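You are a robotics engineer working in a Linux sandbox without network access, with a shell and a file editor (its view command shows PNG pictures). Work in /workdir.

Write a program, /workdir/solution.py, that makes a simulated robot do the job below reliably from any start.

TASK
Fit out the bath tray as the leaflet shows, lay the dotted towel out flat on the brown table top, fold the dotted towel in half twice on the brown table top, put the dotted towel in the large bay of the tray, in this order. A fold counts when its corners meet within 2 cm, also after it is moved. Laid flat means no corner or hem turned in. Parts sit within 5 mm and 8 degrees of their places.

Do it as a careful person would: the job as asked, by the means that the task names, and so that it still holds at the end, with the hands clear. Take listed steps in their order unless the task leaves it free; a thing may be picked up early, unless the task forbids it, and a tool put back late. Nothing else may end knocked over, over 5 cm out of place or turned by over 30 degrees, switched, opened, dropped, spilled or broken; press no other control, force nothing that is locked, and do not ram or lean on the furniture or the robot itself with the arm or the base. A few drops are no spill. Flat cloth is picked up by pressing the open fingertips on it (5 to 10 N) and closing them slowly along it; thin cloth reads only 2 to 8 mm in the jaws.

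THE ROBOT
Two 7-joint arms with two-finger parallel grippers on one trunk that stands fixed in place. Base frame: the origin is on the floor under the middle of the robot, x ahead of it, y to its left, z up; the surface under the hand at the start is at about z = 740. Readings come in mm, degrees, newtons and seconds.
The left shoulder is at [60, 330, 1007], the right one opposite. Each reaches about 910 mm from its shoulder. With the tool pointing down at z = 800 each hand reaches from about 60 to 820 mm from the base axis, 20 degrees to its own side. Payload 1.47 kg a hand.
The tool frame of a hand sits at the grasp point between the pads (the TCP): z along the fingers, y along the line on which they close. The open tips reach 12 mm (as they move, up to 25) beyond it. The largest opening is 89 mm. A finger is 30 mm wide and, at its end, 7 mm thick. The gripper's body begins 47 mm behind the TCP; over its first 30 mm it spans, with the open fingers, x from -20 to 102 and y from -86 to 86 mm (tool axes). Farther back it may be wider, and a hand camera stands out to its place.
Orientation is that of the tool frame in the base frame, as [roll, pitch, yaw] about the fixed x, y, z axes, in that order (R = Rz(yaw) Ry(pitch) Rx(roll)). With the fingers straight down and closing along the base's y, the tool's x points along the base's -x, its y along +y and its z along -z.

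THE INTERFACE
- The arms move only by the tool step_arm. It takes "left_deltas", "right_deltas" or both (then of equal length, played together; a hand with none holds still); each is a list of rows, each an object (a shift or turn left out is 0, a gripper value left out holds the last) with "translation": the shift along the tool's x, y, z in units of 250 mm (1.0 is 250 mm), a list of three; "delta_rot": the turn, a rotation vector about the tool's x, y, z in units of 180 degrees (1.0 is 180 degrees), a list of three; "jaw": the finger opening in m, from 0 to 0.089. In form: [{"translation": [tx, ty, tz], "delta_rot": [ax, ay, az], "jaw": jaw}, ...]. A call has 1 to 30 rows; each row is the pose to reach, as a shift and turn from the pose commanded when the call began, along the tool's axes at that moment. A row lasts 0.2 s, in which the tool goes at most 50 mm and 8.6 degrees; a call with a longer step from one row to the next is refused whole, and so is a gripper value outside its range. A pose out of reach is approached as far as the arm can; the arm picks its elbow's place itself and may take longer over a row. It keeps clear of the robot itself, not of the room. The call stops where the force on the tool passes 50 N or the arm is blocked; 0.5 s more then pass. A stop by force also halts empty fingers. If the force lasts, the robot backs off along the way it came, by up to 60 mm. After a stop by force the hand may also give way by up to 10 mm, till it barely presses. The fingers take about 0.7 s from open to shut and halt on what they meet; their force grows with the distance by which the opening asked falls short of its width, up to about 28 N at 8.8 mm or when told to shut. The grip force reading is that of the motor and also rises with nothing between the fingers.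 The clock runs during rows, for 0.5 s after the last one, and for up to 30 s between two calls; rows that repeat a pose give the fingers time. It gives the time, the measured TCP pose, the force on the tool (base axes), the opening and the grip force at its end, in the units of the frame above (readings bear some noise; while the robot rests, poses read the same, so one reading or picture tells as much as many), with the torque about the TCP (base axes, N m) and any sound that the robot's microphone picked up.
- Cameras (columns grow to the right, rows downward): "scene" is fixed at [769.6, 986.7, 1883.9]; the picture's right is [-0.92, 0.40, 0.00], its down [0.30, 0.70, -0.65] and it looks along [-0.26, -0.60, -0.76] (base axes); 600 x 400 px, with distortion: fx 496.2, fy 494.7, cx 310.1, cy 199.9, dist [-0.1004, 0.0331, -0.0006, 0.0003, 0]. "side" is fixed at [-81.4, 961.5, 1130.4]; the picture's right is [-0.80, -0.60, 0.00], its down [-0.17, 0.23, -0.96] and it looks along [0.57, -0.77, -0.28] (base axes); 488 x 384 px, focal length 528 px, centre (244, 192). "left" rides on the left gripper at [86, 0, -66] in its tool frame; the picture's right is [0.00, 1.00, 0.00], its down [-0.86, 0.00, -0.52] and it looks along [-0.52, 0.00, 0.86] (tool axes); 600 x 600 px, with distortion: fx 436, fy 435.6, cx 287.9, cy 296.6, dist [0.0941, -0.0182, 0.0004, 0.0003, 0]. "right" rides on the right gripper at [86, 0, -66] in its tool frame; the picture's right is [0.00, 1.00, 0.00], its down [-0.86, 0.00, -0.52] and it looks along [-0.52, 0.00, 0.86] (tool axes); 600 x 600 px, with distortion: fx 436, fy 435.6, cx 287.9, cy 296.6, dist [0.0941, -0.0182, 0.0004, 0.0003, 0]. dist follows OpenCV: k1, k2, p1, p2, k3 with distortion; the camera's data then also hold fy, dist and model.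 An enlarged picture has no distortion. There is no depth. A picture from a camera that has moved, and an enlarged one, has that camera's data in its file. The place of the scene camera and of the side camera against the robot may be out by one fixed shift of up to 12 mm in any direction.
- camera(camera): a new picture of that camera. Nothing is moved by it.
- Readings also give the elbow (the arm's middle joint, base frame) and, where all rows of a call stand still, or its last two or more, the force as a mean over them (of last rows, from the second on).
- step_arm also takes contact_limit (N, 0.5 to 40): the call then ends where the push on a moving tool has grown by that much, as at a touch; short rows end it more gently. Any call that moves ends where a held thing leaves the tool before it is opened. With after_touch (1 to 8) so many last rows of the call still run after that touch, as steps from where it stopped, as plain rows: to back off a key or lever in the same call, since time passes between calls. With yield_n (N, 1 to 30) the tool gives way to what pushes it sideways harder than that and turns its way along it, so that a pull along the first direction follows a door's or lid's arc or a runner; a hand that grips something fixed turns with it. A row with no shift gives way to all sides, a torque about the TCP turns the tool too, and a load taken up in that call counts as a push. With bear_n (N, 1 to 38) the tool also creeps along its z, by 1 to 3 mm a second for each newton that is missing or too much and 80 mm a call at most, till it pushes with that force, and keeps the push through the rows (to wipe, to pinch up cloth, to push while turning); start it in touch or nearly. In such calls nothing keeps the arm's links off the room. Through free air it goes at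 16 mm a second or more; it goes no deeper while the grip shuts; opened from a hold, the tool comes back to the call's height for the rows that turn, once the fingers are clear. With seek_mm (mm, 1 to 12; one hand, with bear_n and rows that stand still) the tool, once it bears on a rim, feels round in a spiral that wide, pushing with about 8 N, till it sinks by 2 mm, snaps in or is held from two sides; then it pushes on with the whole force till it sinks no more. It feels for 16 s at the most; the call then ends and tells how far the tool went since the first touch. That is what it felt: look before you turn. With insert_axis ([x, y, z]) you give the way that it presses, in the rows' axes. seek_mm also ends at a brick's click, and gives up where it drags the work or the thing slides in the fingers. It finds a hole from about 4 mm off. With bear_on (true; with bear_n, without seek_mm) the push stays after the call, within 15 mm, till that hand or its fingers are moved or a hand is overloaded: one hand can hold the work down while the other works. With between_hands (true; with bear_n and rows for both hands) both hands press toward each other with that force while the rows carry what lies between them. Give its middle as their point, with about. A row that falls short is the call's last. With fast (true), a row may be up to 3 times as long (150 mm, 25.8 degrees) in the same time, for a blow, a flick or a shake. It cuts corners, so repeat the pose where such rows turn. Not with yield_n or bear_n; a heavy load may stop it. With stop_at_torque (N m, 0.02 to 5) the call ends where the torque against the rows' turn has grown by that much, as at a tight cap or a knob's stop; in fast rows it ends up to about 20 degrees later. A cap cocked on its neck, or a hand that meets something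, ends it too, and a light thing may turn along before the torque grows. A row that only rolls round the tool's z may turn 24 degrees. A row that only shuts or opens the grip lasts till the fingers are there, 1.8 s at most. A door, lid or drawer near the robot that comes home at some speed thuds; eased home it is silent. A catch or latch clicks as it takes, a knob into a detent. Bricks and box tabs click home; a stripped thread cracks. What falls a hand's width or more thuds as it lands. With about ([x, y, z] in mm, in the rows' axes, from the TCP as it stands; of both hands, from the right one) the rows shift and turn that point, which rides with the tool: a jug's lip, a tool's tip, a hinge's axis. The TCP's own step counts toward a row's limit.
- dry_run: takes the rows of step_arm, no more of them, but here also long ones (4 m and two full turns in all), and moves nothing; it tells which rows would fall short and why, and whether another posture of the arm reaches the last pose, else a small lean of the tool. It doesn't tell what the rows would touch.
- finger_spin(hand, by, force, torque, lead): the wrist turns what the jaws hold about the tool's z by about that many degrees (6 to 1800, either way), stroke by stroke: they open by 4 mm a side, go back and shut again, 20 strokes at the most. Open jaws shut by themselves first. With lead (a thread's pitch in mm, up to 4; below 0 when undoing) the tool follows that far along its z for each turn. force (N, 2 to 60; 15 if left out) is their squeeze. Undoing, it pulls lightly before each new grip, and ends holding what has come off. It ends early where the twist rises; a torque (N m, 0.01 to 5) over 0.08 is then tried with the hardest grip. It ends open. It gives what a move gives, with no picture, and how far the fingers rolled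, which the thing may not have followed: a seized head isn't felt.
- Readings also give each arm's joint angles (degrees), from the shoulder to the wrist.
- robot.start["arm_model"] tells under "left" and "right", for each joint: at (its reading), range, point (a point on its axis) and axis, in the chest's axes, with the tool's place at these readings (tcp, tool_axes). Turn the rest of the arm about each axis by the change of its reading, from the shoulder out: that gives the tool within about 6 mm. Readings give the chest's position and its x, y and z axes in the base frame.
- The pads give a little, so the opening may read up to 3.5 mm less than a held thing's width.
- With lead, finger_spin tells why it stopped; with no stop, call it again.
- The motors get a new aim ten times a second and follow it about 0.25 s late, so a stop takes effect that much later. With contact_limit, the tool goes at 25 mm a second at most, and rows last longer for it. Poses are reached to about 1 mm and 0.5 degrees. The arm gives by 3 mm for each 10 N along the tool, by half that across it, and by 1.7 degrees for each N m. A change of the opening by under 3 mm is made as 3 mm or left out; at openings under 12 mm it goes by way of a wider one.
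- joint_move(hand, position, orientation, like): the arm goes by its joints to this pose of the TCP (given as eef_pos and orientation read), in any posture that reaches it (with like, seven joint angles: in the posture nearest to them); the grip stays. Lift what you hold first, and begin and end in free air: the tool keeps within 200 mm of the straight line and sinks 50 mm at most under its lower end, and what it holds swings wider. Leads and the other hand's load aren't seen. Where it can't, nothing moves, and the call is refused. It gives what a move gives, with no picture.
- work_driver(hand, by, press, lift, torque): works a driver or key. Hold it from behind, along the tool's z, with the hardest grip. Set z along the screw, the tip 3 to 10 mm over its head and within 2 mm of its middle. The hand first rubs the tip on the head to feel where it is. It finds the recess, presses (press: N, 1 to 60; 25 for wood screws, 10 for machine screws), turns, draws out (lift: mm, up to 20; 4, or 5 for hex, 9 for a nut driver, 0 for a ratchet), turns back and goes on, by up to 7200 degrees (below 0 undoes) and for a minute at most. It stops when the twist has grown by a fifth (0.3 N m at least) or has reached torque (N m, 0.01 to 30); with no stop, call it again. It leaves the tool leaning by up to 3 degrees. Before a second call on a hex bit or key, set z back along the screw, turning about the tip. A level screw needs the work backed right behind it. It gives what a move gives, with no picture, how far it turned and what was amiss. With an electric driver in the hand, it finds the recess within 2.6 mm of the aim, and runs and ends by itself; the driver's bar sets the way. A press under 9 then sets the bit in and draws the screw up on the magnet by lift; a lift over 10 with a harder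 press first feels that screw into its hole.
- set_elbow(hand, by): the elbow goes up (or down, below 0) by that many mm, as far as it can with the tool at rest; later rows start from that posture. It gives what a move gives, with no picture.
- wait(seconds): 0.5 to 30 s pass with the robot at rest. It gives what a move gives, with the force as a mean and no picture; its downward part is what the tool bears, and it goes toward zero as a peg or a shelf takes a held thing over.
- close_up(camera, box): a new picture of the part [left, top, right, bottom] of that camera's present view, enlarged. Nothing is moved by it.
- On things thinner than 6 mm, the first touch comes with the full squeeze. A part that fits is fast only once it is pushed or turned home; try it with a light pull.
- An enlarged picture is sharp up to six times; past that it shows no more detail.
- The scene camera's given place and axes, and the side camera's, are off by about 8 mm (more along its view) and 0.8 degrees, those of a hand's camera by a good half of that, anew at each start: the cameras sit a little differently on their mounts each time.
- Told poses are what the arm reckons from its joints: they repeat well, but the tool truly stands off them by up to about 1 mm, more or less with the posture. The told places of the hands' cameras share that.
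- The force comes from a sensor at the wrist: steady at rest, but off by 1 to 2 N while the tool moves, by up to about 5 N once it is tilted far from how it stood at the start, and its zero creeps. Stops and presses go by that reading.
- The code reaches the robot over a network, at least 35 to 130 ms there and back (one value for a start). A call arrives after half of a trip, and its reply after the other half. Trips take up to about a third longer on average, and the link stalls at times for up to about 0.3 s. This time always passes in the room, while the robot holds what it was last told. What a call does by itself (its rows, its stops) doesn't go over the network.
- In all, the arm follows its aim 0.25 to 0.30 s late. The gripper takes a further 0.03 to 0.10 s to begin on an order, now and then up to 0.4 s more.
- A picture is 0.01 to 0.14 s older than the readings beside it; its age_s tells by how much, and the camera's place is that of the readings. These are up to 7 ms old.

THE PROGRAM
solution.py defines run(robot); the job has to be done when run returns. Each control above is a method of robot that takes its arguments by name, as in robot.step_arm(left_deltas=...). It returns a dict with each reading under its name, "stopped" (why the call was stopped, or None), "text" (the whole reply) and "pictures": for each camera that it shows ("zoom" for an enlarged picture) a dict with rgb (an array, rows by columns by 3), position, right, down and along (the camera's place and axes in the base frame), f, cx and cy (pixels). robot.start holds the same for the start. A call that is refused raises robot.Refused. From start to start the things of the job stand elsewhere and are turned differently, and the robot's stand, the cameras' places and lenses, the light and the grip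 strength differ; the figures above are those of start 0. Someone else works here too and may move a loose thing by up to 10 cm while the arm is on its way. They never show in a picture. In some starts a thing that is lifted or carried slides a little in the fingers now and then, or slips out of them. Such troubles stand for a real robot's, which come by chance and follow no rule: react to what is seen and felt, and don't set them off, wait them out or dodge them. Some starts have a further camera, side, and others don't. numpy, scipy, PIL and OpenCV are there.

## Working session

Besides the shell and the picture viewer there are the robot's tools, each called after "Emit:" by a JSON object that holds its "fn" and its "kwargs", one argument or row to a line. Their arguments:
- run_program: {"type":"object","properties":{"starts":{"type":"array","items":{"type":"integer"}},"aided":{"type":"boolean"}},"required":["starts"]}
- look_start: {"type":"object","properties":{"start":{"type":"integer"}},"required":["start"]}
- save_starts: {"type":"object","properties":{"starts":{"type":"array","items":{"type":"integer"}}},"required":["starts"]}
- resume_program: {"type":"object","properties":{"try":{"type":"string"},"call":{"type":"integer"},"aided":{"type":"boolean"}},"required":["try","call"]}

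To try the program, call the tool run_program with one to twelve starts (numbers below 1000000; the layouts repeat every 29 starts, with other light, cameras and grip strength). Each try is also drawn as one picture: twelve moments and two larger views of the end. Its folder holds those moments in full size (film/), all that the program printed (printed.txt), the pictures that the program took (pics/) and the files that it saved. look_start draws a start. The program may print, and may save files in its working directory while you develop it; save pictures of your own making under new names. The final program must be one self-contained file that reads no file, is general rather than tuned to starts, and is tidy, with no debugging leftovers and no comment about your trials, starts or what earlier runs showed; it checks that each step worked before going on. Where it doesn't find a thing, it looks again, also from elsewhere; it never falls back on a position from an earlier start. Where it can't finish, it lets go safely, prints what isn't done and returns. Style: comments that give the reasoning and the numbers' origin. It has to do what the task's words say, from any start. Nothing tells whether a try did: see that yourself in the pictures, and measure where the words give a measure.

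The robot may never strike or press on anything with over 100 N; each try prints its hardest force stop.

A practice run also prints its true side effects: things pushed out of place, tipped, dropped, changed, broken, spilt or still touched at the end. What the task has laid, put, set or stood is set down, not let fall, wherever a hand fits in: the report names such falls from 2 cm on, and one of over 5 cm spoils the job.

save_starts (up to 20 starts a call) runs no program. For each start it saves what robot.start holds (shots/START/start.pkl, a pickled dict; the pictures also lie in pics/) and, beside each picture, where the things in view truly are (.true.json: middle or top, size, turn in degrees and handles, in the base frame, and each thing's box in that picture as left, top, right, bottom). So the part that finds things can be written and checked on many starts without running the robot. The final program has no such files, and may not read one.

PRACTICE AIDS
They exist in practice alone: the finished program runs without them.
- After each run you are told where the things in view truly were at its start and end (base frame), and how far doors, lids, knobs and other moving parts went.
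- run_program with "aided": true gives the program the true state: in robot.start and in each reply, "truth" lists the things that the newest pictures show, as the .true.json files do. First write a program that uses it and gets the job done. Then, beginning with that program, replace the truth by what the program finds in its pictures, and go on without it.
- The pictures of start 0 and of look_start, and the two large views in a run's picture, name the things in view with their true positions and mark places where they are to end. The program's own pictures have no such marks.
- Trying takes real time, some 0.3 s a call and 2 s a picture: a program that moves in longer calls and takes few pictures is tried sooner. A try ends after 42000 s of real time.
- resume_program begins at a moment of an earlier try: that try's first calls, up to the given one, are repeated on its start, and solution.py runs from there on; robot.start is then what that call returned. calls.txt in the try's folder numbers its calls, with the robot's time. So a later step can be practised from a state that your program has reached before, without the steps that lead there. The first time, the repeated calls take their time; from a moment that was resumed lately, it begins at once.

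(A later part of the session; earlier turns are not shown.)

```bash
cd /workdir; wc -l src/*.py; cat src/a_rig.py
```

```text
   214 src/a_rig.py
   146 src/b_models.py
   240 src/c_vision.py
    99 src/d_scene.py
   299 src/e_cell.py
   303 src/f_parts.py
   167 src/g_cloth.py
   289 src/h_towel.py
   396 src/i_fold.py
    11 src/z_run.py
  2164 total
"""Fit out the bath tray, lay the dotted towel flat, fold it twice and stow it in the tray.

Everything is found with the two hand cameras: the fixed cameras stand anywhere in the room
and are often hidden by the arms. Lengths are in mm, angles in degrees, forces in N, and
places are in the base frame unless a comment says otherwise.
"""
import contextlib
import itertools

import cv2
import numpy as np
from scipy.optimize import least_squares
from scipy.spatial import cKDTree
from scipy.spatial.transform import Rotation

TABLE = 740.0                       # height of the table top, from the robot's description
SIDE = {'left': 1, 'right': -1}     # sign of y on each arm's own side
OTHER = {'left': 'right', 'right': 'left'}
UP = np.array([0.0, 0.0, 1.0])
OPEN = 89.0                         # the largest finger opening


class Trouble(Exception):
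    """A step did not work; the caller looks again and tries anew."""


# ---------------------------------------------------------------------------------------------
# Geometry
# ---------------------------------------------------------------------------------------------

def norm(vector):
    return np.linalg.norm(vector, axis=-1)


def unit(vector):
    vector = np.asarray(vector, float)
    return vector / (norm(vector)[..., None] + 1e-12)


def angle_of(vector):
    return np.degrees(np.arctan2(vector[1], vector[0]))


def toward(angle):
    """The level unit vector(s) at this angle from the base's x."""
    return np.stack([np.cos(np.radians(angle)), np.sin(np.radians(angle))], -1)


def wrap(angle, period=360):
    return (angle + period / 2) % period - period / 2


def turn(vector):
    """Rotation matrix for a rotation vector in degrees."""
    return cv2.Rodrigues(np.radians(np.asarray(vector, float)))[0]


def at_height(xy, z):
    """Level point(s), or the x and y of 3-D ones, put at height z."""
    xy = np.asarray(xy, float)[..., :2]
    return np.concatenate([xy, np.broadcast_to(z, xy.shape[:-1])[..., None]], -1)


def grid(*axes):
    return np.stack(np.meshgrid(*axes, indexing='ij'), -1).reshape(-1, len(axes)).astype(float)


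# ---------------------------------------------------------------------------------------------
# The arms
#
# A pose is [x, y, z, heading, lean x, lean y]. The heading is the direction of the tool's -x
# (the way the hand camera looks) with the fingers down; the lean then tips the fingers toward
# the base's x and y. Headings are not wrapped: they follow the last joint through its range.
# ---------------------------------------------------------------------------------------------

def tool_axes(pose):
    return turn([pose[5], -pose[4], 0]) @ turn(UP * pose[3]) @ np.diag([-1.0, 1.0, -1.0])


def pose_from(place, axes, near):
    """The pose with these tool axes whose heading is within half a turn of `near`."""
    lean = unit(axes[:2, 2]) * np.degrees(np.arccos(np.clip(-axes[2, 2], -1, 1)))
    heading = angle_of(-turn([-lean[1], lean[0], 0]) @ axes[:, 0])
    return np.array([*place, near + wrap(heading - near), *lean])


def shifted(pose, shift):
    return np.array([*(np.asarray(pose[:3]) + shift), *pose[3:]])


def lifted_to(pose, z):
    return np.array([pose[0], pose[1], z, *pose[3:]])


def tip_length(opening):
    """How far the tips reach past the TCP: they swing on 55 mm links, from 12 (open) to 25."""
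    return np.sqrt(55 ** 2 - (opening / 2 - 9) ** 2) - 30


def shoulder(hand):
    return np.array([60.0, SIDE[hand] * 330.0, 1007.0])


def wrist_roll(hand, pose):
    """About the last joint's angle; it is 0 with the camera on the side away from the shoulder."""
    return SIDE[hand] * (pose[3] - angle_of(pose[:3] - shoulder(hand))) - 180


def in_range(hand, pose):
    """The same pose, with the heading that lies within the last joint's one turn."""
    pose = np.array(pose, float)
    roll = wrist_roll(hand, pose)
    pose[3] += SIDE[hand] * (wrap(roll) - roll)
    return pose


def spare_reach(hand, pose):
    """How much farther the arm could stretch.

    From arm_model: the wrist's centre lies 247 behind the TCP and 76 to the shoulder's side of
    the tool's axis, and upper arm and forearm are 649 long together.
    """
    along = tool_axes(pose)[:, 2]
    back = shoulder(hand) - (pose[:3] - 247 * along)
    return 649 - norm(back - 76 * unit(back - along * (back @ along)))


def reachable(hand, pose):
    """Neither stretched out nor folded up, and 10 degrees short of the last joint's stops."""
    return 5 < spare_reach(hand, pose) < 505 and abs(wrist_roll(hand, pose)) < 165


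class Arms:
    """Moves the hands through poses and keeps the latest readings."""

    def __init__(self, robot):
        self.robot = robot
        self.readings = robot.start

    def call(self, control, **arguments):
        try:
            reply = getattr(self.robot, control)(**arguments)
        except self.robot.Refused as refusal:
            raise Trouble(f'{control} was refused: {refusal}') from refusal
        if 'left_eef_pos' in reply:
            self.readings = reply
        return reply

    def place(self, hand):
        return np.array(self.readings[hand + '_eef_pos'])

    def axes(self, hand):
        angles = self.readings[hand + '_orientation']
        return Rotation.from_euler('xyz', angles, degrees=True).as_matrix()

    def opening(self, hand):
        return self.readings[hand + '_gripper_width']

    def force(self, hand):
        return np.array(self.readings[hand + '_contact_force'])

    def pose(self, hand):
        roll = self.readings[hand + '_joint angles'][6]
        near = angle_of(self.place(hand) - shoulder(hand)) + SIDE[hand] * (180 + roll)
        return pose_from(self.place(hand), self.axes(hand), near)

    def row(self, hand, pose, opening):
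        axes = self.axes(hand)
        spin = Rotation.from_matrix(axes.T @ tool_axes(pose)).as_rotvec() / np.pi
        row = {'translation': ((pose[:3] - self.place(hand)) @ axes / 250).tolist(),
               'delta_rot': spin.tolist()}
        if opening is not None:
            row['jaw'] = float(opening) / 1000
        return row

    def play(self, paths, openings, **options):
        """Run one pose a row, 30 rows a call; gives the reason if the robot stopped early."""
        for first in range(0, len(openings), 30):
            part = slice(first, first + 30)
            rows = {hand + '_deltas': [self.row(hand, *aim)
                                       for aim in zip(path[part], openings[part])]
                    for hand, path in paths.items()}
            stopped = self.call('step_arm', **rows, **options)['stopped']
            if stopped:
                return stopped
        return None

    def glide(self, ways, step=45.0, opening=None, **options):
        """Move each hand in straight lines through its poses, the hands keeping in step.

        A row may go 50 mm and 8.6 degrees; the rest is room for the gap between the measured
        and the commanded pose.
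        """
        ways = {hand: np.vstack([self.pose(hand), way]) for hand, way in ways.items()}
        legs = np.diff(list(ways.values()), axis=1)
        counts = np.maximum(norm(legs[..., :3]) / step,
                            (abs(legs[..., 3]) + norm(legs[..., 4:])) / 7.7).max(0)
        marks = np.concatenate([[0], np.cumsum(np.floor(counts) + 1)])
        ticks = np.arange(1, marks[-1] + 1)
        paths = {hand: np.stack([np.interp(ticks, marks, column) for column in way.T], 1)
                 for hand, way in ways.items()}
        return self.play(paths, [opening] * len(ticks), **options)

    def move(self, ways, **options):
        """Glide, and insist on arriving."""
        stopped = self.glide(ways, **options)
        if stopped:
            raise Trouble(f'the move was stopped: {stopped}')
        for hand, way in ways.items():
            if norm(np.atleast_2d(way)[-1, :3] - self.place(hand)) > 12:
                raise Trouble(f'the {hand} hand fell short')

    def grip(self, opening, *hands):
        self.call('step_arm', **{hand + '_deltas': [{'jaw': opening / 1000}] for hand in hands})
```

```bash
cd /workdir; cat src/b_models.py; cat src/c_vision.py
```

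```text
# ---------------------------------------------------------------------------------------------
# The rigid things
#
# Each shape has its origin at its middle, x along its length and z up. Sizes were measured in
# pictures. A tint is log(red / green), log(blue / green) and the least log(green), all taken
# against the table's, which cancels a camera's colour cast.
# ---------------------------------------------------------------------------------------------

WHITE = (-0.20, 0.12, 0.25)


def line(start, end, spacing=4.0):
    """Edge samples [x, y, z, direction] along a straight edge, clear of its ends."""
    start, end = np.array(start, float), np.array(end, float)
    count = max(int(norm(end - start) / spacing), 1)
    share = (np.arange(count)[:, None] + 1) / (count + 1)
    return np.hstack([start + share * (end - start), np.tile(unit(end - start), (count, 1))])


def rectangle(x0, x1, y0, y1, z, spacing=4.0):
    ring = [(x0, y0, z), (x1, y0, z), (x1, y1, z), (x0, y1, z)]
    return np.vstack([line(ring[k - 1], ring[k], spacing) for k in range(4)])


def circle(x, z, radius):
    angles = np.arange(0, 360, 15)
    return np.hstack([at_height(radius * toward(angles) + [x, 0], z),
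                      at_height(toward(angles + 90), 0)])


def block_edges(block):
    (x0, y0, z0), (x1, y1, z1) = block
    posts = [line((x, y, z0), (x, y, z1)) for x in (x0, x1) for y in (y0, y1)]
    return np.vstack([rectangle(x0, x1, y0, y1, z0), rectangle(x0, x1, y0, y1, z1), *posts])


class Solid:
    """A shape made of square blocks, each given by its lowest and highest corner."""

    def __init__(self, name, size, tint, edges, blocks=(), period=180):
        self.name, self.size, self.tint = name, np.array(size, float), tint
        self.edges, self.blocks, self.period = np.vstack(edges), np.array(blocks, float), period
        self.skin = grid(*[np.linspace(-s / 2, s / 2, int(s / 10) + 2) for s in size])
        self.skin = self.skin[(abs(self.skin) > self.size / 2 - 0.1).any(1)]

    def edges_from(self, eye):
        """The edge samples that no block hides from this eye point."""
        points = self.edges[:, :3]
        free = np.ones(len(points), bool)
        for low, high in self.blocks:
            walls = (np.array([low + 0.2, high - 0.2])[:, None] - points) / (eye - points + 1e-9)
            free &= walls.max(0).min(1) < np.maximum(walls.min(0).max(1), 0)
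        return self.edges[free]


def bridge(name, length, plate, leg, rounding, tint, marks):
    """A plate 52 wide on two end legs, 50 high in all; a rounded edge shows farther in."""
    end, side, under = length / 2 - rounding, 26 - rounding / 2, 25 - plate
    blocks = [((-end, -side, under), (end, side, 25)),
              ((-end, -side, -25), (leg - end, side, under)),
              ((end - leg, -side, -25), (end, side, under))]
    return Solid(name, (length, 52, 50), tint, [*map(block_edges, blocks), *marks], blocks)


class Bottle:
    """A round body with a sloping shoulder and a narrower cap."""
    size = np.array([32.0, 32.0, 90.0])
    period = 0
    profile = ((-45, 16), (21, 16), (31, 10.5), (45, 10.5))     # height and radius

    def __init__(self, name, tint):
        self.name, self.tint = name, tint
        heights = np.linspace(-45, 45, 12)
        radii = np.interp(heights, *zip(*self.profile))
        self.skin = np.vstack([circle(0, z, radius)[::2, :3] for z, radius in zip(heights, radii)])

    def edges_from(self, eye):
        """The outline as seen from this eye point, and the rim of the end that faces it."""
        foot, shoulder_top, neck, top = self.profile
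        edges = []
        for (z0, radius), (z1, _) in ((foot, shoulder_top), (neck, top)):
            graze = np.degrees(np.arccos(min(radius / (norm(eye[:2]) + 1e-9), 1)))
            if graze > 40:
                for side in radius * toward(angle_of(eye) + np.array([-graze, graze])):
                    edges.append(line((*side, z0), (*side, z1)))
        for z, radius in (foot, top):
            rim = circle(0, z, radius)
            edges.append(rim if eye[2] / z > 1 else rim[rim[:, :2] @ eye[:2] > radius ** 2])
        return np.vstack(edges)


HOLE_PITCH = 48.4
STAND = bridge('bottle stand', 149, 12, 8, 0, None,
               [circle(k * HOLE_PITCH, 25, 16.8) for k in (-1, 0, 1)])
DISH = bridge('soap dish', 87, 14, 7, 1.2, (-0.40, 0.42, -1.5),
              [rectangle(-33.1, 33.1, -20.6, 20.6, 25)])
SOAP_BLOCK = ((-31.2, -18.7, -12), (31.2, 18.7, 12))    # a little small, for its rounded edges
SOAP = Solid('soap', (63, 38, 26), (-0.10, -0.35, 0.2), [block_edges(SOAP_BLOCK)], [SOAP_BLOCK])
GREEN = Bottle('green bottle', (-0.52, -0.19, -0.7))
PLAIN = Bottle('white bottle', WHITE)
ORANGE = Bottle('orange bottle', (0.18, -0.62, -0.4))

# The bays as x0, x1, y0, y1 in the tray's axes.
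LONG_BAY, SMALL_BAY = (-28.3, 122.5, 81, 135), (-122.5, -34.3, 81, 135)
LARGE_BAY = (-122.5, 122.5, -135, 75)
TRAY = Solid('tray', (261, 286, 42), (-0.05, -0.08, -0.1),
             [rectangle(*bay, 21, 6) for bay in
              ((-130.5, 130.5, -143, 143), LONG_BAY, SMALL_BAY, LARGE_BAY)], period=360)
BAY_FLOOR, BAY_SIZE = np.array([0, -30, -15.0]), np.array([245, 210])   # of the large bay
TRAY.skin = TRAY.skin[(abs(TRAY.skin - BAY_FLOOR)[:, :2] > BAY_SIZE / 2 - 4).any(1)]


class Thing:
    """A shape at a place, `sunk` so deep in a seat; `score` is how well a picture bore it out."""

    def __init__(self, shape, centre, axes, sunk=0.0):
        self.shape, self.centre, self.axes = shape, np.array(centre, float), axes
        self.sunk, self.score = sunk, -1.0

    @classmethod
    def on_table(cls, shape, xy, axes):
        return cls(shape, at_height(xy, TABLE + abs(axes[2]) @ shape.size / 2), axes)

    @property
    def yaw(self):
        return angle_of(self.axes[:, 0])

    @property
    def skin(self):
        return self.world(self.shape.skin)

    def world(self, points):
        return self.centre + np.asarray(points) @ self.axes.T

    def local(self, points):
        return (points - self.centre) @ self.axes

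    def moved(self, shift, spin=(0, 0, 0)):
        return Thing(self.shape, self.centre + shift, turn(spin) @ self.axes, self.sunk)

    def riding(self, before, after):
        """Where this is once what it sits in has gone from one place to another."""
        return Thing(self.shape, after.world(before.local(self.centre)),
                     after.axes @ before.axes.T @ self.axes, self.sunk)


# ---------------------------------------------------------------------------------------------
# Pictures
# ---------------------------------------------------------------------------------------------

LENS = np.array([86.0, 0.0, -66.0])     # the hand camera's place in the tool's axes


def tones(rgb):
    """log(red / green), log(blue / green) and log(green); the 8 tames the grain in the dark."""
    red, green, blue = np.moveaxis(np.log(np.maximum(rgb, 0) + 8), -1, 0)
    return np.stack([red - green, blue - green, green], -1)


def blur(image, sigma):
    return cv2.GaussianBlur(image.astype(np.float32), (0, 0), sigma)


def disc(radius):
    width = 2 * int(round(radius)) + 1
    return cv2.getStructuringElement(cv2.MORPH_ELLIPSE, (width, width))


def fill_hull(mask, pixels, value):
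    hull = cv2.convexHull(np.clip(np.round(pixels), -5000, 5000).astype(np.int32))
    cv2.fillConvexPoly(mask, hull, value)


def sample(image, pixels):
    """The image's values at these (column, row) places, which must have three dimensions."""
    pixels = pixels.astype(np.float32)
    return cv2.remap(image, pixels[..., 0], pixels[..., 1], cv2.INTER_LINEAR)


class Camera:
    """What is learnt about one hand's camera as the job goes on."""

    def __init__(self):
        self.mount = np.zeros(6)    # shift and turn from its told place, in its own axes
        self.table_tones = None


class View:
    """One hand-camera picture, with the hand's own fingers masked out."""

    def __init__(self, picture, camera, place, axes, opening):
        self.picture, self.camera = picture, camera
        self.rgb = picture['rgb'].astype(np.float32)
        self.told_axes = np.array([picture['right'], picture['down'], picture['along']]).T
        self.open_sight = np.zeros(self.rgb.shape[:2], np.uint8)
        self.open_sight[3:-25, 3:-3] = 255      # the palm may show in the lowest rows
        tip = tip_length(opening)
        finger = np.vstack([grid((-18, 18), (-2, 11), [tip + 3]),
                            grid((-20, 20), (-2, 42), [tip - 62])]) + [0, opening / 2, 0]
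        for side in (-1, 1):
            fill_hull(self.open_sight, self.project(place + finger * [1, side, 1] @ axes.T), 0)

    @property
    def eye(self):
        return self.picture['position'] + self.told_axes @ self.camera.mount[:3]

    def project(self, points):
        """Array indices (column, row) of points, by OpenCV's lens model."""
        lens = self.picture
        seen = (points - self.eye) @ (self.told_axes @ turn(self.camera.mount[3:]))
        x, y = np.moveaxis(seen[..., :2] / np.maximum(seen[..., 2:], 1), -1, 0)
        k1, k2, p1, p2 = lens.get('dist', [0] * 5)[:4]
        r2 = np.minimum(x * x + y * y, 2)   # farther out the polynomial would fold back
        gain = 1 + k1 * r2 + k2 * r2 * r2 + 2 * (p1 * y + p2 * x)
        return np.stack([lens['f'] * (x * gain + p2 * r2) + lens['cx'],
                         lens.get('fy', lens['f']) * (y * gain + p1 * r2) + lens['cy']], -1) - 0.5

    def sight(self, covers=()):
        """The part of the picture that neither the fingers nor these point clouds hide."""
        mask = self.open_sight.copy()
        for points in covers:
            fill_hull(mask, self.project(points), 0)
        return cv2.erode(mask, disc(3))

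    def pixel_size(self, point):
        return norm(point - self.eye) / self.picture['f']


class Plan:
    """A view redrawn from straight above, true to scale at height z; columns run along x."""

    def __init__(self, view, low, high, z, step, covers=()):
        self.view, self.low, self.z, self.step = view, np.array(low[:2], float), z, step
        x, y = np.meshgrid(np.arange(low[0], high[0], step), np.arange(low[1], high[1], step))
        self.xy = np.stack([x, y], -1)
        pixels = view.project(at_height(self.xy, z))
        coarser = step / view.pixel_size(at_height(view.eye, z))
        self.rgb = sample(blur(view.rgb, 0.35 * coarser) if coarser > 1.5 else view.rgb, pixels)
        self.seen = sample(view.sight(covers), pixels) == 255
        self.tones = tones(self.rgb) - view.camera.table_tones

    def likeness(self, tint):
        """From 0 to 1; the purer a tint, the more it varies with shade and gloss."""
        spread = 0.05 + 0.3 * norm(tint[:2])
        hue = np.exp(-0.5 * (norm(self.tones[..., :2] - tint[:2]) / spread) ** 2)
        return hue * np.clip((self.tones[..., 2] - tint[2]) / 0.2, 0, 1) * self.seen

    def edge_field(self):
        """Cosine and sine of twice each edge's normal, fading out below 3 % of contrast a cell.

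        Faint edges count nearly as much as stark ones: the stand is as brown as the table.
        """
        logs = blur(np.log(self.rgb + 8), 0.7)
        dy, dx = np.gradient(logs, axis=(0, 1))
        xx, yy, xy = (dx * dx).mean(-1), (dy * dy).mean(-1), (dx * dy).mean(-1)
        weight = self.seen / (xx + yy + 0.03 ** 2)
        return blur(np.stack([(xx - yy) * weight, 2 * xy * weight], -1), 0.7)

    def cast(self, points):
        """Where points at other heights appear on this plan, as (column, row)."""
        eye = self.view.eye
        shadows = eye + (points - eye) * ((self.z - eye[2]) / (points[..., 2:] - eye[2]))
        return (shadows[..., :2] - self.low) / self.step


# ---------------------------------------------------------------------------------------------
# Finding and measuring rigid things
# ---------------------------------------------------------------------------------------------

def visible_edges(view, thing, top_only=False):
    edges = thing.shape.edges_from(thing.local(view.eye))
    heights = thing.world(edges[:, :3])[:, 2]
    lowest = heights.max() - 8 if top_only else thing.skin[:, 2].min() + thing.sunk - 0.1
    return edges[heights > lowest]


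def search(view, guess, radius, swing, step=None, covers=()):
    """The best match of edges and tint within `radius` (in x and y) and `swing` of the guess.

    Only the top face keeps its look over a long way, so a wide search uses nothing else.
    """
    wide = np.max(radius) > 60
    shape = guess.shape
    step = step or max(view.pixel_size(guess.centre), 0.7)
    span = norm(guess.skin[:, :2] - guess.centre[:2]).max()
    z = guess.skin[:, 2].max() if wide else guess.centre[2]
    slant = norm((guess.centre - view.eye)[:2]) / (view.eye[2] - guess.skin[:, 2].max())
    half = int((span + 8 + (0 if wide else min(slant + 0.3, 2) * shape.size[2] * 0.6)) / step)
    margin = np.add(radius, (half + 0.5) * step)
    plan = Plan(view, guess.centre[:2] - margin, guess.centre[:2] + margin, z, step, covers)
    tinted = (plan.likeness(shape.tint) - 0.4) * plan.seen if shape.tint else 0 * plan.seen
    field = np.dstack([plan.edge_field(), tinted]).astype(np.float32)
    corner = (guess.centre[:2] - plan.low) / step - half
    # Turns so fine that the thing's ends are never more than about a cell and a half out.
    turns = np.linspace(-swing, swing, 2 * int(np.ceil(np.radians(swing) * span / step / 3)) + 1)
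    best = guess.moved(0)
    for spin in turns:
        trial = guess.moved(0, UP * spin)
        edges = visible_edges(view, trial, wide)
        cells = plan.cast(trial.world(edges[:, :3])) - corner
        runs = plan.cast(trial.world(edges[:, :3] + edges[:, 3:])) - corner - cells
        stamp = np.zeros((2 * half + 1, 2 * half + 1, 3), np.float32)
        columns, rows = np.clip(np.round(cells).astype(int), 0, 2 * half).T
        np.add.at(stamp, (rows, columns), at_height(-toward(2 * angle_of(runs.T)), 0) / len(rows))
        body = np.zeros(stamp.shape[:2], np.uint8)
        fill_hull(body, cells, 1)
        stamp[..., 2] = body / max(body.sum(), 1)
        _, score, _, spot = cv2.minMaxLoc(cv2.matchTemplate(field, stamp, cv2.TM_CCORR))
        if score > best.score:
            best = trial.moved(at_height((spot - corner) * step, 0))
            best.score = score
    return best


class Sighting:
    """Where a thing's edges really lie in a view, each sought within `reach` mm of its place."""

    def __init__(self, view, thing, reach, covers=()):
        self.view, self.thing = view, thing
        # Feet are blurred by their shadow, so a sharp top face is measured alone.
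        edges = visible_edges(view, thing, thing.shape in (STAND, DISH) and thing.axes[2, 2] > 0.99)
        points = thing.world(edges[:, :3])
        pixels = view.project(points)
        runs = unit(view.project(thing.world(edges[:, :3] + edges[:, 3:])) - pixels)
        normals = runs[:, ::-1] * [1, -1]
        span = max(reach / view.pixel_size(thing.centre), 2.0)
        steps = np.arange(-span - 1.5, span + 1.6, 0.5)
        probes = pixels[:, None] + steps[:, None] * normals[:, None]
        profile = np.mean([sample(view.rgb, probes + k * runs[:, None]) for k in range(-3, 4)], 0)
        contrast = (profile[:, 4:] - profile[:, :-4]) / (profile.mean(1, keepdims=True) + 8)
        contrast, steps = norm(contrast) / np.sqrt(3), steps[2:-2]
        peak = (contrast * np.exp(-0.5 * (steps / span) ** 2))[:, 1:-1].argmax(1) + 1
        before, top, after = (contrast[np.arange(len(peak)), peak + k] for k in (-1, 0, 1))
        fine = (after - before) / np.maximum(2 * top - before - after, 1e-6) / 4
        in_sight = sample(view.sight(covers), pixels[None])[0] == 255
        good = in_sight & (top > 0.04) & (abs(fine) < 0.7)
        self.share_in_sight = in_sight.mean()
        self.points, self.normals = edges[good, :3], normals[good]
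        self.pixels = (pixels + (steps[peak] + fine)[:, None] * normals)[good]

    def misses(self, thing):
        """How many pixels each edge would be off if the thing stood so."""
        return ((self.view.project(thing.world(self.points)) - self.pixels) * self.normals).sum(1)


RESTING = (30, 30, 1e-3, 1e-3, 1e-3, 10)    # how far x, y, z and the three turns may be out


def adjust(sightings, things, freedom=RESTING, camera=None):
    """Fit the things, and a camera's mount if given, to all sightings at once."""
    mount_spread = np.array([4, 4, 4, 0.4, 0.4, 0.4])       # from the robot's description

    def placed(values):
        changes = values[6:].reshape(-1, 6) * freedom
        return {thing.shape: thing.moved(change[:3], change[3:])
                for thing, change in zip(things, changes)}

    def errors(values):
        if camera:
            camera.mount = values[:6] * mount_spread
        trial = placed(values)
        misses = np.concatenate([each.misses(trial[each.thing.shape]) for each in sightings])
        # An edge more than a pixel off is most likely another edge, and counts ever less.
        return np.concatenate([np.sign(misses) * np.sqrt(np.log1p((misses / 0.7) ** 2)), values])

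    start = np.zeros(6 + 6 * len(things))
    if camera:
        start[:6] = camera.mount / mount_spread
    values = least_squares(errors, start, x_scale='jac', max_nfev=20).x
    errors(values)
    return list(placed(values).values())


def measure(view, thing, covers, freedom, least):
    """Refine a close guess, and score the part of it that is in sight.

    With less than the share `least` in sight, the rest counts against it.
    """
    for reach in (2.0, 1.0):
        sighting = Sighting(view, thing, reach, covers)
        thing, = adjust([sighting], [thing], freedom)
    score = search(view, thing, 1, 0, covers=covers).score
    thing.score = score / max(sighting.share_in_sight, least)
    return thing
```

```bash
cd /workdir; cat src/d_scene.py; cat src/e_cell.py
```

```text
def confirm(view, guess, radius, covers=(), freedom=RESTING, least=0.6):
    """Measure a thing that is about where it is thought to be."""
    thing = search(view, guess, radius, 4 if guess.shape.period else 0, covers=covers)
    return measure(view, thing, covers, freedom, least)


def seek(view, shape, rests, low, high, covers):
    """The best match for a part that lies between `low` and `high`, resting in one of the ways."""
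    low, high = np.maximum(low, view.eye[:2] - 380), np.minimum(high, view.eye[:2] + 380)
    if (high - low).min() < 130:
        return None
    found = []
    for rest in rests:
        guess = Thing.on_table(shape, (low + high) / 2, rest)
        swing = shape.period / 2 if abs(rest[2, 2]) > 0.99 else 180
        if shape.tint is None:
            found.append(search(view, guess, (high - low) / 2, swing, 1.6, covers))
            continue
        plan = Plan(view, low, high, guess.centre[2], 2, covers)
        tinted = plan.likeness(shape.tint) * ~dotted_ground(plan)
        patches = blur(tinted, 4) - 0.8 * blur(tinted, 20)      # of a part's size, not a wall's
        for _ in range(4):
            _, peak, _, spot = cv2.minMaxLoc(patches)
            if peak > 0.12:
                guess = Thing.on_table(shape, plan.xy[spot[::-1]], rest)
                found.append(search(view, guess, 45, swing, 1.3, covers))
                cv2.circle(patches, spot, 25, 0, -1)
    found = sorted(found, key=lambda thing: -thing.score)[:3]
    found = [confirm(view, thing, 6, covers, least=0.9) for thing in found]
    return max(found, key=lambda thing: thing.score, default=None)


def dots_of(plan):
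    """Mask of the towel's navy dots: round, some 6.5 across, and set in white."""
    red = plan.tones[..., 0] + plan.tones[..., 2]
    ground = cv2.morphologyEx(red.astype(np.float32), cv2.MORPH_CLOSE, disc(5.5 / plan.step))
    dark = ((ground - red > 0.55) & (ground > -0.3) & plan.seen).astype(np.uint8)
    count, labels, stats, _ = cv2.connectedComponentsWithStats(dark, connectivity=4)
    cells = np.maximum(stats[:, cv2.CC_STAT_AREA], 1)
    blueness = np.bincount(labels.ravel(), (plan.tones[..., 1] - plan.tones[..., 0]).ravel(), count)
    good = (cells * plan.step ** 2 > 6) & (cells * plan.step ** 2 < 160) & (blueness / cells > 0.5)
    return good[labels] & (dark > 0)


def dotted_ground(plan):
    """Where dots lie thick, as only on the towel: they cover a sixth of it."""
    return blur(dots_of(plan), 9 / plan.step) > 0.06


def find_leaflet(views, low, high, covers):
    """Points on the leaflet, a 420 wide board that leans back from a foot plate 193 deep.

    It is found by its lower edge: a step from dark to pale of just that length, with paper
    behind it and the redder table in front of it and beside it.
    """
    step, half = 3.0, 90
    field = 0
    for view in views:
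        plan = Plan(view, low - half * step, high + half * step, TABLE + 2, step, covers)
        blue = plan.tones[..., 1] + plan.tones[..., 2]
        pale = np.clip((blue - blur(blue, 4)) / 0.2, -1, 1)
        paper = np.clip((-0.08 - blur(plan.tones[..., 0], 1)) / 0.04, -1, 1)
        seen = plan.seen & ~dotted_ground(plan) & ((plan.xy > low) & (plan.xy < high)).all(-1)
        field = field + np.dstack([pale, paper, seen]) * seen[..., None]
    field = (field[..., :2] / np.maximum(field[..., 2:], 1)).astype(np.float32)
    cells = np.stack(np.meshgrid(*[np.arange(-half, half + 1) * step] * 2), -1)
    best = (1.2, None, None)
    for yaw in np.arange(-36, 37, 1.5):
        back, aside = cells @ toward(yaw), abs(cells @ toward(yaw + 90))
        edge = np.sign(back) * (abs(back) < 8) * (aside < 210)
        board = (back > 0) & (back < 12) & (aside < 210)
        around = (abs(back) < 12) & (aside < 260) & ~board
        stamp = np.dstack([edge / abs(edge).sum(), board / board.sum() - around / around.sum()])
        match = cv2.matchTemplate(field, stamp.astype(np.float32), cv2.TM_CCORR)
        _, score, _, spot = cv2.minMaxLoc(match)
        if score > best[0]:
            best = (score, plan.low + np.add(spot, half) * step, yaw)
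    _, foot, yaw = best
    if foot is None:
        return None
    share, across = grid(np.linspace(0, 1, 22), np.linspace(-212, 212, 30)).T
    board = np.stack([share * 155, across, share * 265], 1)
    plate = np.stack([share * 193, across, 0 * share], 1)
    return np.vstack([board, plate]) @ turn(UP * yaw).T + at_height(foot, TABLE)


def find_table_edge(views, farthest):
    """x of the table's near edge: the last long, straight edge across, short of `farthest`."""
    votes, seen = 0, 0
    for view in views:
        plan = Plan(view, (120, -480), (farthest, 480), TABLE, 2)
        votes = votes + cv2.dilate(plan.edge_field()[..., 0], disc(1)).sum(0)
        seen = seen + plan.seen.sum(0)
    votes = votes / np.maximum(seen, 100)
    if votes.max() < 0.2:
        return None
    return plan.xy[0, np.flatnonzero(votes > 0.65 * votes.max())[-1], 0]


# ---------------------------------------------------------------------------------------------
# What stands where, and how to move and look among it
# ---------------------------------------------------------------------------------------------

PARTS = (SOAP, DISH, GREEN, ORANGE, PLAIN, STAND)   # easiest first: each one found is masked out
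UPRIGHT = [np.eye(3)]
CHEST = grid([135], range(-330, 331, 30), range(950, 1071, 30))  # its front, between the shoulders

# Camera places and forward leans from which the hands see the table, well above the leaflet.
LOOKOUTS = {'left': [((520, 330, 1220), 20), ((740, 420, 1200), 26), ((700, 160, 1200), 26)],
            'right': [((520, -330, 1220), 20), ((720, -200, 1200), 32)]}
MORE_LOOKOUTS = {'left': [((430, 520, 1150), 20), ((430, 120, 1150), 20), ((760, 300, 1120), 42)],
                 'right': [((500, -60, 1150), 20), ((620, -480, 1150), 26)]}


def is_sure(thing, strictness=1.0):
    """True matches score about 0.6 by their edges and as much again by their tint."""
    return thing is not None and thing.score > strictness * (0.72 if thing.shape.tint else 0.4)


def best_of(things):
    return max(filter(None, things), key=lambda thing: thing.score, default=None)


def camera_pose(hand, eye, heading, lean):
    """The pose that puts the hand's camera at `eye`."""
    pose = np.array([*eye, heading, *lean], float)
    return in_range(hand, shifted(pose, -tool_axes(pose) @ LENS))


def hand_blocks(opening):
    """Blocks round the fingertips, fingers, knuckles, body, camera and wrist (tool axes)."""
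    tip, half = tip_length(opening), opening / 2
    return np.array([[(-15, -half - 12, tip - 40), (15, half + 12, tip)],
                     [(-18, -half - 24, tip - 55), (18, half + 24, tip - 40)],
                     [(-18, -half - 42, -110), (18, half + 42, tip - 55)],
                     [(-25, -55, -110), (40, 55, -47)],
                     [(40, -27, -110), (108, 27, -47)],
                     [(-48, -48, -300), (60, 48, -110)]])


def hand_parts(pose, opening):
    """Points all over each of those blocks."""
    return [pose[:3] + grid(*np.linspace(low, high, 6).T) @ tool_axes(pose).T
            for low, high in hand_blocks(opening)]


def clearance(pose, opening, points):
    """The least gap between the hand and these points, or between its body and the table."""
    axes, blocks = tool_axes(pose), hand_blocks(opening)
    local = (points - pose[:3]) @ axes
    outside = np.maximum(blocks[:, :1] - local, local - blocks[:, 1:])
    lowest = pose[2] + (blocks[1:] * axes[2]).min(1).sum(1).min()
    return min(norm(np.maximum(outside, 0)).min(initial=500), lowest - TABLE)


class Cell(Arms):
    """The robot with its picture of the table."""

    def __init__(self, robot):
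        super().__init__(robot)
        self.cameras = {hand: Camera() for hand in SIDE}
        self.things = {}                    # by shape, as last seen
        self.loads = {}                     # by hand: the part it holds, in the tool's axes
        self.leaflet = np.empty((0, 3))
        self.heap = np.empty((0, 3))        # points over the crumpled towel
        self.table_edge = None

    # Moving ------------------------------------------------------------------------------------

    def obstacles(self, *but):
        skins = [thing.skin for shape, thing in self.things.items() if shape not in but]
        return np.vstack([CHEST, self.leaflet, *skins])

    def hand_parts(self, hand):
        return hand_parts(self.pose(hand), self.opening(hand))

    def load_at(self, hand, pose):
        load, axes = self.loads[hand], tool_axes(pose)
        return Thing(load.shape, pose[:3] + axes @ load.centre, axes @ load.axes)

    def routes(self, hand, start, goal):
        """Ways from one pose to another: straight, then ever higher and farther round."""
        yield [goal]
        detours = ((0, 0), (-100, 0), (-50, 120), (-200, 0), (-50, 250), (80, 120))
        for (ahead, aside), rise in itertools.product(detours, (0, 45, 90, 150)):
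            height = max(start[2], goal[2]) + rise
            first, last = lifted_to(start, height), lifted_to(goal, height)
            middle = (first[:3] + last[:3]) / 2 + [ahead, SIDE[hand] * aside, 0]
            detour = [np.array([*middle, *end[3:]]) for end in (first, last)] if ahead else []
            yield [first, *detour, last, goal]
            if detour:
                yield [*detour, goal]
                yield [shifted((start + goal) / 2, [ahead, SIDE[hand] * aside, rise]), goal]

    def travel(self, hand, goal, opening=None):
        """Go through free air, by the first route that keeps the hand and its load clear."""
        points = np.vstack([self.obstacles(), self.heap, *self.hand_parts(OTHER[hand])])
        tree = cKDTree(points)
        widest = max(self.opening(hand), opening or 0)

        def gap(pose):
            if not 2 < spare_reach(hand, pose) < 518 or abs(wrist_roll(hand, pose)) > 175:
                return -50.0
            load = tree.query(self.load_at(hand, pose).skin)[0].min() if hand in self.loads else 99
            return min(clearance(pose, widest, points), load, 20)

        start = self.pose(hand)
        enough = min(max(gap(start), 3), gap(goal)) - 2
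        best = (0, None)
        for route in self.routes(hand, start, goal):
            poses = [pose for a, b in zip([start, *route], route)
                     for pose in np.linspace(a, b, int(abs(b - a).max() / 20) + 2)[1:]]
            best = max(best, (min(map(gap, poses)), route), key=lambda pair: pair[0])
            if best[0] >= enough:
                break
        if best[1] is None:
            raise Trouble(f'there is no clear way for the {hand} hand')
        self.move({hand: best[1]}, opening=opening)

    def park(self, hand):
        """Wait out on the arm's own side, out of the other hand's way and sight."""
        bearing = SIDE[hand] * 35
        roll = np.clip(wrist_roll(hand, self.pose(hand)), -120, 120)
        place = at_height(shoulder(hand)[:2] + 370 * toward(bearing), 1020)
        if norm(place - self.place(hand)) > 20:
            self.travel(hand, np.array([*place, bearing + SIDE[hand] * (180 + roll), 0, 0]), OPEN)

    # Looking -----------------------------------------------------------------------------------

    def look(self, hand):
        camera = self.cameras[hand]
        picture = self.call('camera', camera=hand)['pictures'][hand]
        view = View(picture, camera, self.place(hand), self.axes(hand), self.opening(hand))
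        if camera.table_tones is None:
            # The upper half of the first view is mostly table, and what lies on it is paler.
            pixels = tones(blur(view.rgb[:300], 2)).reshape(-1, 3)
            camera.table_tones = np.median(pixels[pixels[:, 2] < np.quantile(pixels[:, 2], 0.7)], 0)
        return view

    def look_from(self, hand, eye, lean):
        self.travel(hand, camera_pose(hand, eye, 180, (lean, 0)), OPEN)
        return self.look(hand)

    def scan(self, hand, lookouts):
        self.park(OTHER[hand])
        return [self.look_from(hand, *lookout) for lookout in lookouts[hand]]

    def look_at(self, hand, point, distance, heading, slant=31):
        """View a point from about this heading, `slant` degrees off the vertical."""
        points = np.vstack([self.obstacles(), self.heap, *self.hand_parts(OTHER[hand])])
        changes = grid(np.arange(-180, 180, 15), (0, -15, 15, -30), (0, 60, 120))
        for spin, tip, farther in sorted(changes, key=lambda change: abs(change) @ [1, 2, 0.5]):
            ahead = toward(heading + spin)
            way = toward(slant + tip)
            eye = point - (distance + farther) * np.array([*ahead * way[1], -way[0]])
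            pose = camera_pose(hand, eye, heading + spin, ahead * (slant + tip - 31))
            if reachable(hand, pose) and clearance(pose, OPEN, points) > 20:
                self.travel(hand, pose, OPEN)
                return self.look(hand)
        raise Trouble(f'the {hand} hand cannot get a view of {np.round(point)}')

    def covers(self, shape):
        """What may hide part of this shape from a camera above."""
        top = self.things[shape].skin[:, 2].max() if shape in self.things else TABLE
        others = [thing.skin for thing in self.things.values() if thing.shape is not shape]
        loads = [self.load_at(hand, self.pose(hand)).skin for hand in self.loads]
        return [skin for skin in others if skin[:, 2].max() > top + 3] + loads

    def recheck(self, view, shape):
        """Update a thing from this view, as it may have been moved; tells if it was found."""
        known, covers = self.things[shape], self.covers(shape)
        least = 0.3 if shape is TRAY else 0.6
        thing = confirm(view, known, 15, covers, least=least)
        if not is_sure(thing, 1.3):
            guess = known
            swing = min(shape.period / 2, 45) if abs(guess.axes[2, 2]) > 0.99 else 45
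            for radius in (130, 40):
                guess = search(view, guess, radius, swing, 2.5 if shape is TRAY else 1.3, covers)
            thing = best_of([thing, confirm(view, guess, 8, covers)])
        if not is_sure(thing, 0.75 if norm(thing.centre - known.centre) < 8 else 1):
            return False
        for part in list(self.things.values()):
            if shape is TRAY and part.sunk:
                self.things[part.shape] = part.riding(known, thing)
        self.things[shape] = thing
        return True

    def view_tray(self, heading=165):
        """A fresh picture of the narrow bays from end to end, which also updates the tray."""
        for distance in (290, 420):
            view = self.look_at('right', self.things[TRAY].world([10, 75, 35]), distance, heading)
            if self.recheck(view, TRAY):
                return view
        raise Trouble('the tray is no longer where it was')

    def spot(self, views, shape, rests):
        """Search the table in these views for a part; tells if it was found."""
        self.things.pop(shape, None)
        low, high = np.array([self.table_edge, -700]), np.array([self.table_edge + 690, 740])
        covers = self.covers(shape) + [self.leaflet] * bool(len(self.leaflet))
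        found = best_of(seek(view, shape, rests, low, high, covers) for view in views)
        if is_sure(found):
            self.things[shape] = found
        return shape in self.things

    def calibrate(self, hand, views, shapes):
        """Find how the camera truly sits on the hand: things stay put while the hand turns."""
        sightings = []
        for view in views:
            for shape in shapes:
                covers = self.covers(shape)
                if Sighting(view, self.things[shape], 1).share_in_sight > 0.3:
                    thing = confirm(view, self.things[shape], 30, covers, least=0.45)
                    if is_sure(thing):
                        sightings.append(Sighting(view, thing, 2.5, covers))
            for _ in range(2 * bool(sightings)):
                things = [self.things[shape] for shape in shapes]
                self.things.update(zip(shapes, adjust(sightings, things, camera=view.camera)))
                sightings = [Sighting(each.view, self.things[each.thing.shape], 1.2,
                                      self.covers(each.thing.shape)) for each in sightings]

    def circle_over(self, hand, point, distance):
        """Views of one point from headings that lie far apart."""
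        bearing = angle_of(point - shoulder(hand))
        return [self.look_at(hand, point, distance, bearing + SIDE[hand] * (180 + roll))
                for roll in (-140, -70, 10)]

    def straighten(self):
        """Go up to the first lookouts by the joints: elbows up, and the last joints mid-range."""
        self.glide({hand: lifted_to(self.pose(hand), 1100) for hand in SIDE}, opening=OPEN)
        for hand in sorted(SIDE, key=lambda hand: SIDE[hand] * self.place(hand)[1]):
            eye, lean = LOOKOUTS[hand][0]
            pose = camera_pose(hand, eye, 180, (lean, 0))
            angles = Rotation.from_matrix(tool_axes(pose)).as_euler('xyz', degrees=True)
            self.call('joint_move', hand=hand, position=pose[:3].tolist(),
                      orientation=angles.tolist(), like=[0, -20, 0, 90, 0, 70, 0])

    def survey(self):
        """Find the tray, the table's edge, the leaflet and the parts, and calibrate the cameras."""
        self.straighten()
        views = {hand: [self.look_from(hand, *lookout) for lookout in LOOKOUTS[hand]]
                 for hand in ('right', 'left')}
        self.find_tray(views['right'])
        tray = self.things[TRAY]
        every = views['left'] + views['right']
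        nearest = tray.skin[:, 0].min()
        self.table_edge = find_table_edge(every, nearest - 20) or nearest
        self.find_leaflet(every)
        for shape in PARTS:
            self.spot(views['left'], shape, UPRIGHT)
        self.note_heap(every)

        parts = [shape for shape in PARTS if shape in self.things]
        if parts:
            handy = min((self.things[shape].centre for shape in parts),
                        key=lambda centre: norm(centre[:2] - (480, 330)))
            self.calibrate('left', views['left'] + self.circle_over('left', handy, 290), parts)
        self.park('left')
        self.calibrate('right', self.circle_over('right', tray.world([0, 80, 21]), 215), [TRAY])
        self.find_leaflet(every)
        self.note_heap(every)

    def find_tray(self, views):
        more = (self.look_from('right', *lookout) for lookout in MORE_LOOKOUTS['right'])
        for view in itertools.chain(views, more):
            tray = search(view, Thing.on_table(TRAY, view.eye, UPRIGHT[0]), 240, 180, 3)
            self.things[TRAY] = confirm(view, tray, 12)
            if is_sure(self.things[TRAY]):
                return self.calibrate('right', [view], [TRAY])
        raise Trouble('the tray was not found')

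    def find_leaflet(self, views):
        low, high = np.array([self.table_edge, -600]), np.array([self.table_edge + 690, 600])
        more = ([self.look_from(hand, *lookout) for lookout in MORE_LOOKOUTS[hand]]
                for hand in SIDE)
        for extra in itertools.chain([[]], more):
            views += extra
            leaflet = find_leaflet(views, low, high, [self.things[TRAY].skin])
            if leaflet is not None:
                self.leaflet = leaflet
                return
        raise Trouble('the leaflet was not found')

    def note_heap(self, views):
        """Mark where the crumpled towel lies: it rises to some 70 mm in its middle."""
        votes = 0
        for view in views:
            plan = Plan(view, (self.table_edge, -600), (1000, 600), TABLE + 15, 1.5, [self.leaflet])
            votes = votes + plan.seen * (dotted_ground(plan) - 0.45)
        count, labels, stats, _ = cv2.connectedComponentsWithStats((votes > 0).astype(np.uint8))
        if count > 1:
            towel = labels == 1 + stats[1:, cv2.CC_STAT_AREA].argmax()
            towel = cv2.morphologyEx(towel.astype(np.uint8), cv2.MORPH_CLOSE, disc(14))
            depth = cv2.distanceTransform(cv2.dilate(towel, disc(3)), cv2.DIST_L2, 3)[::7, ::7]
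            heights = TABLE + np.minimum(10 + 1.5 * plan.step * depth, 70)
            self.heap = at_height(plan.xy[::7, ::7], heights)[depth > 0]
```

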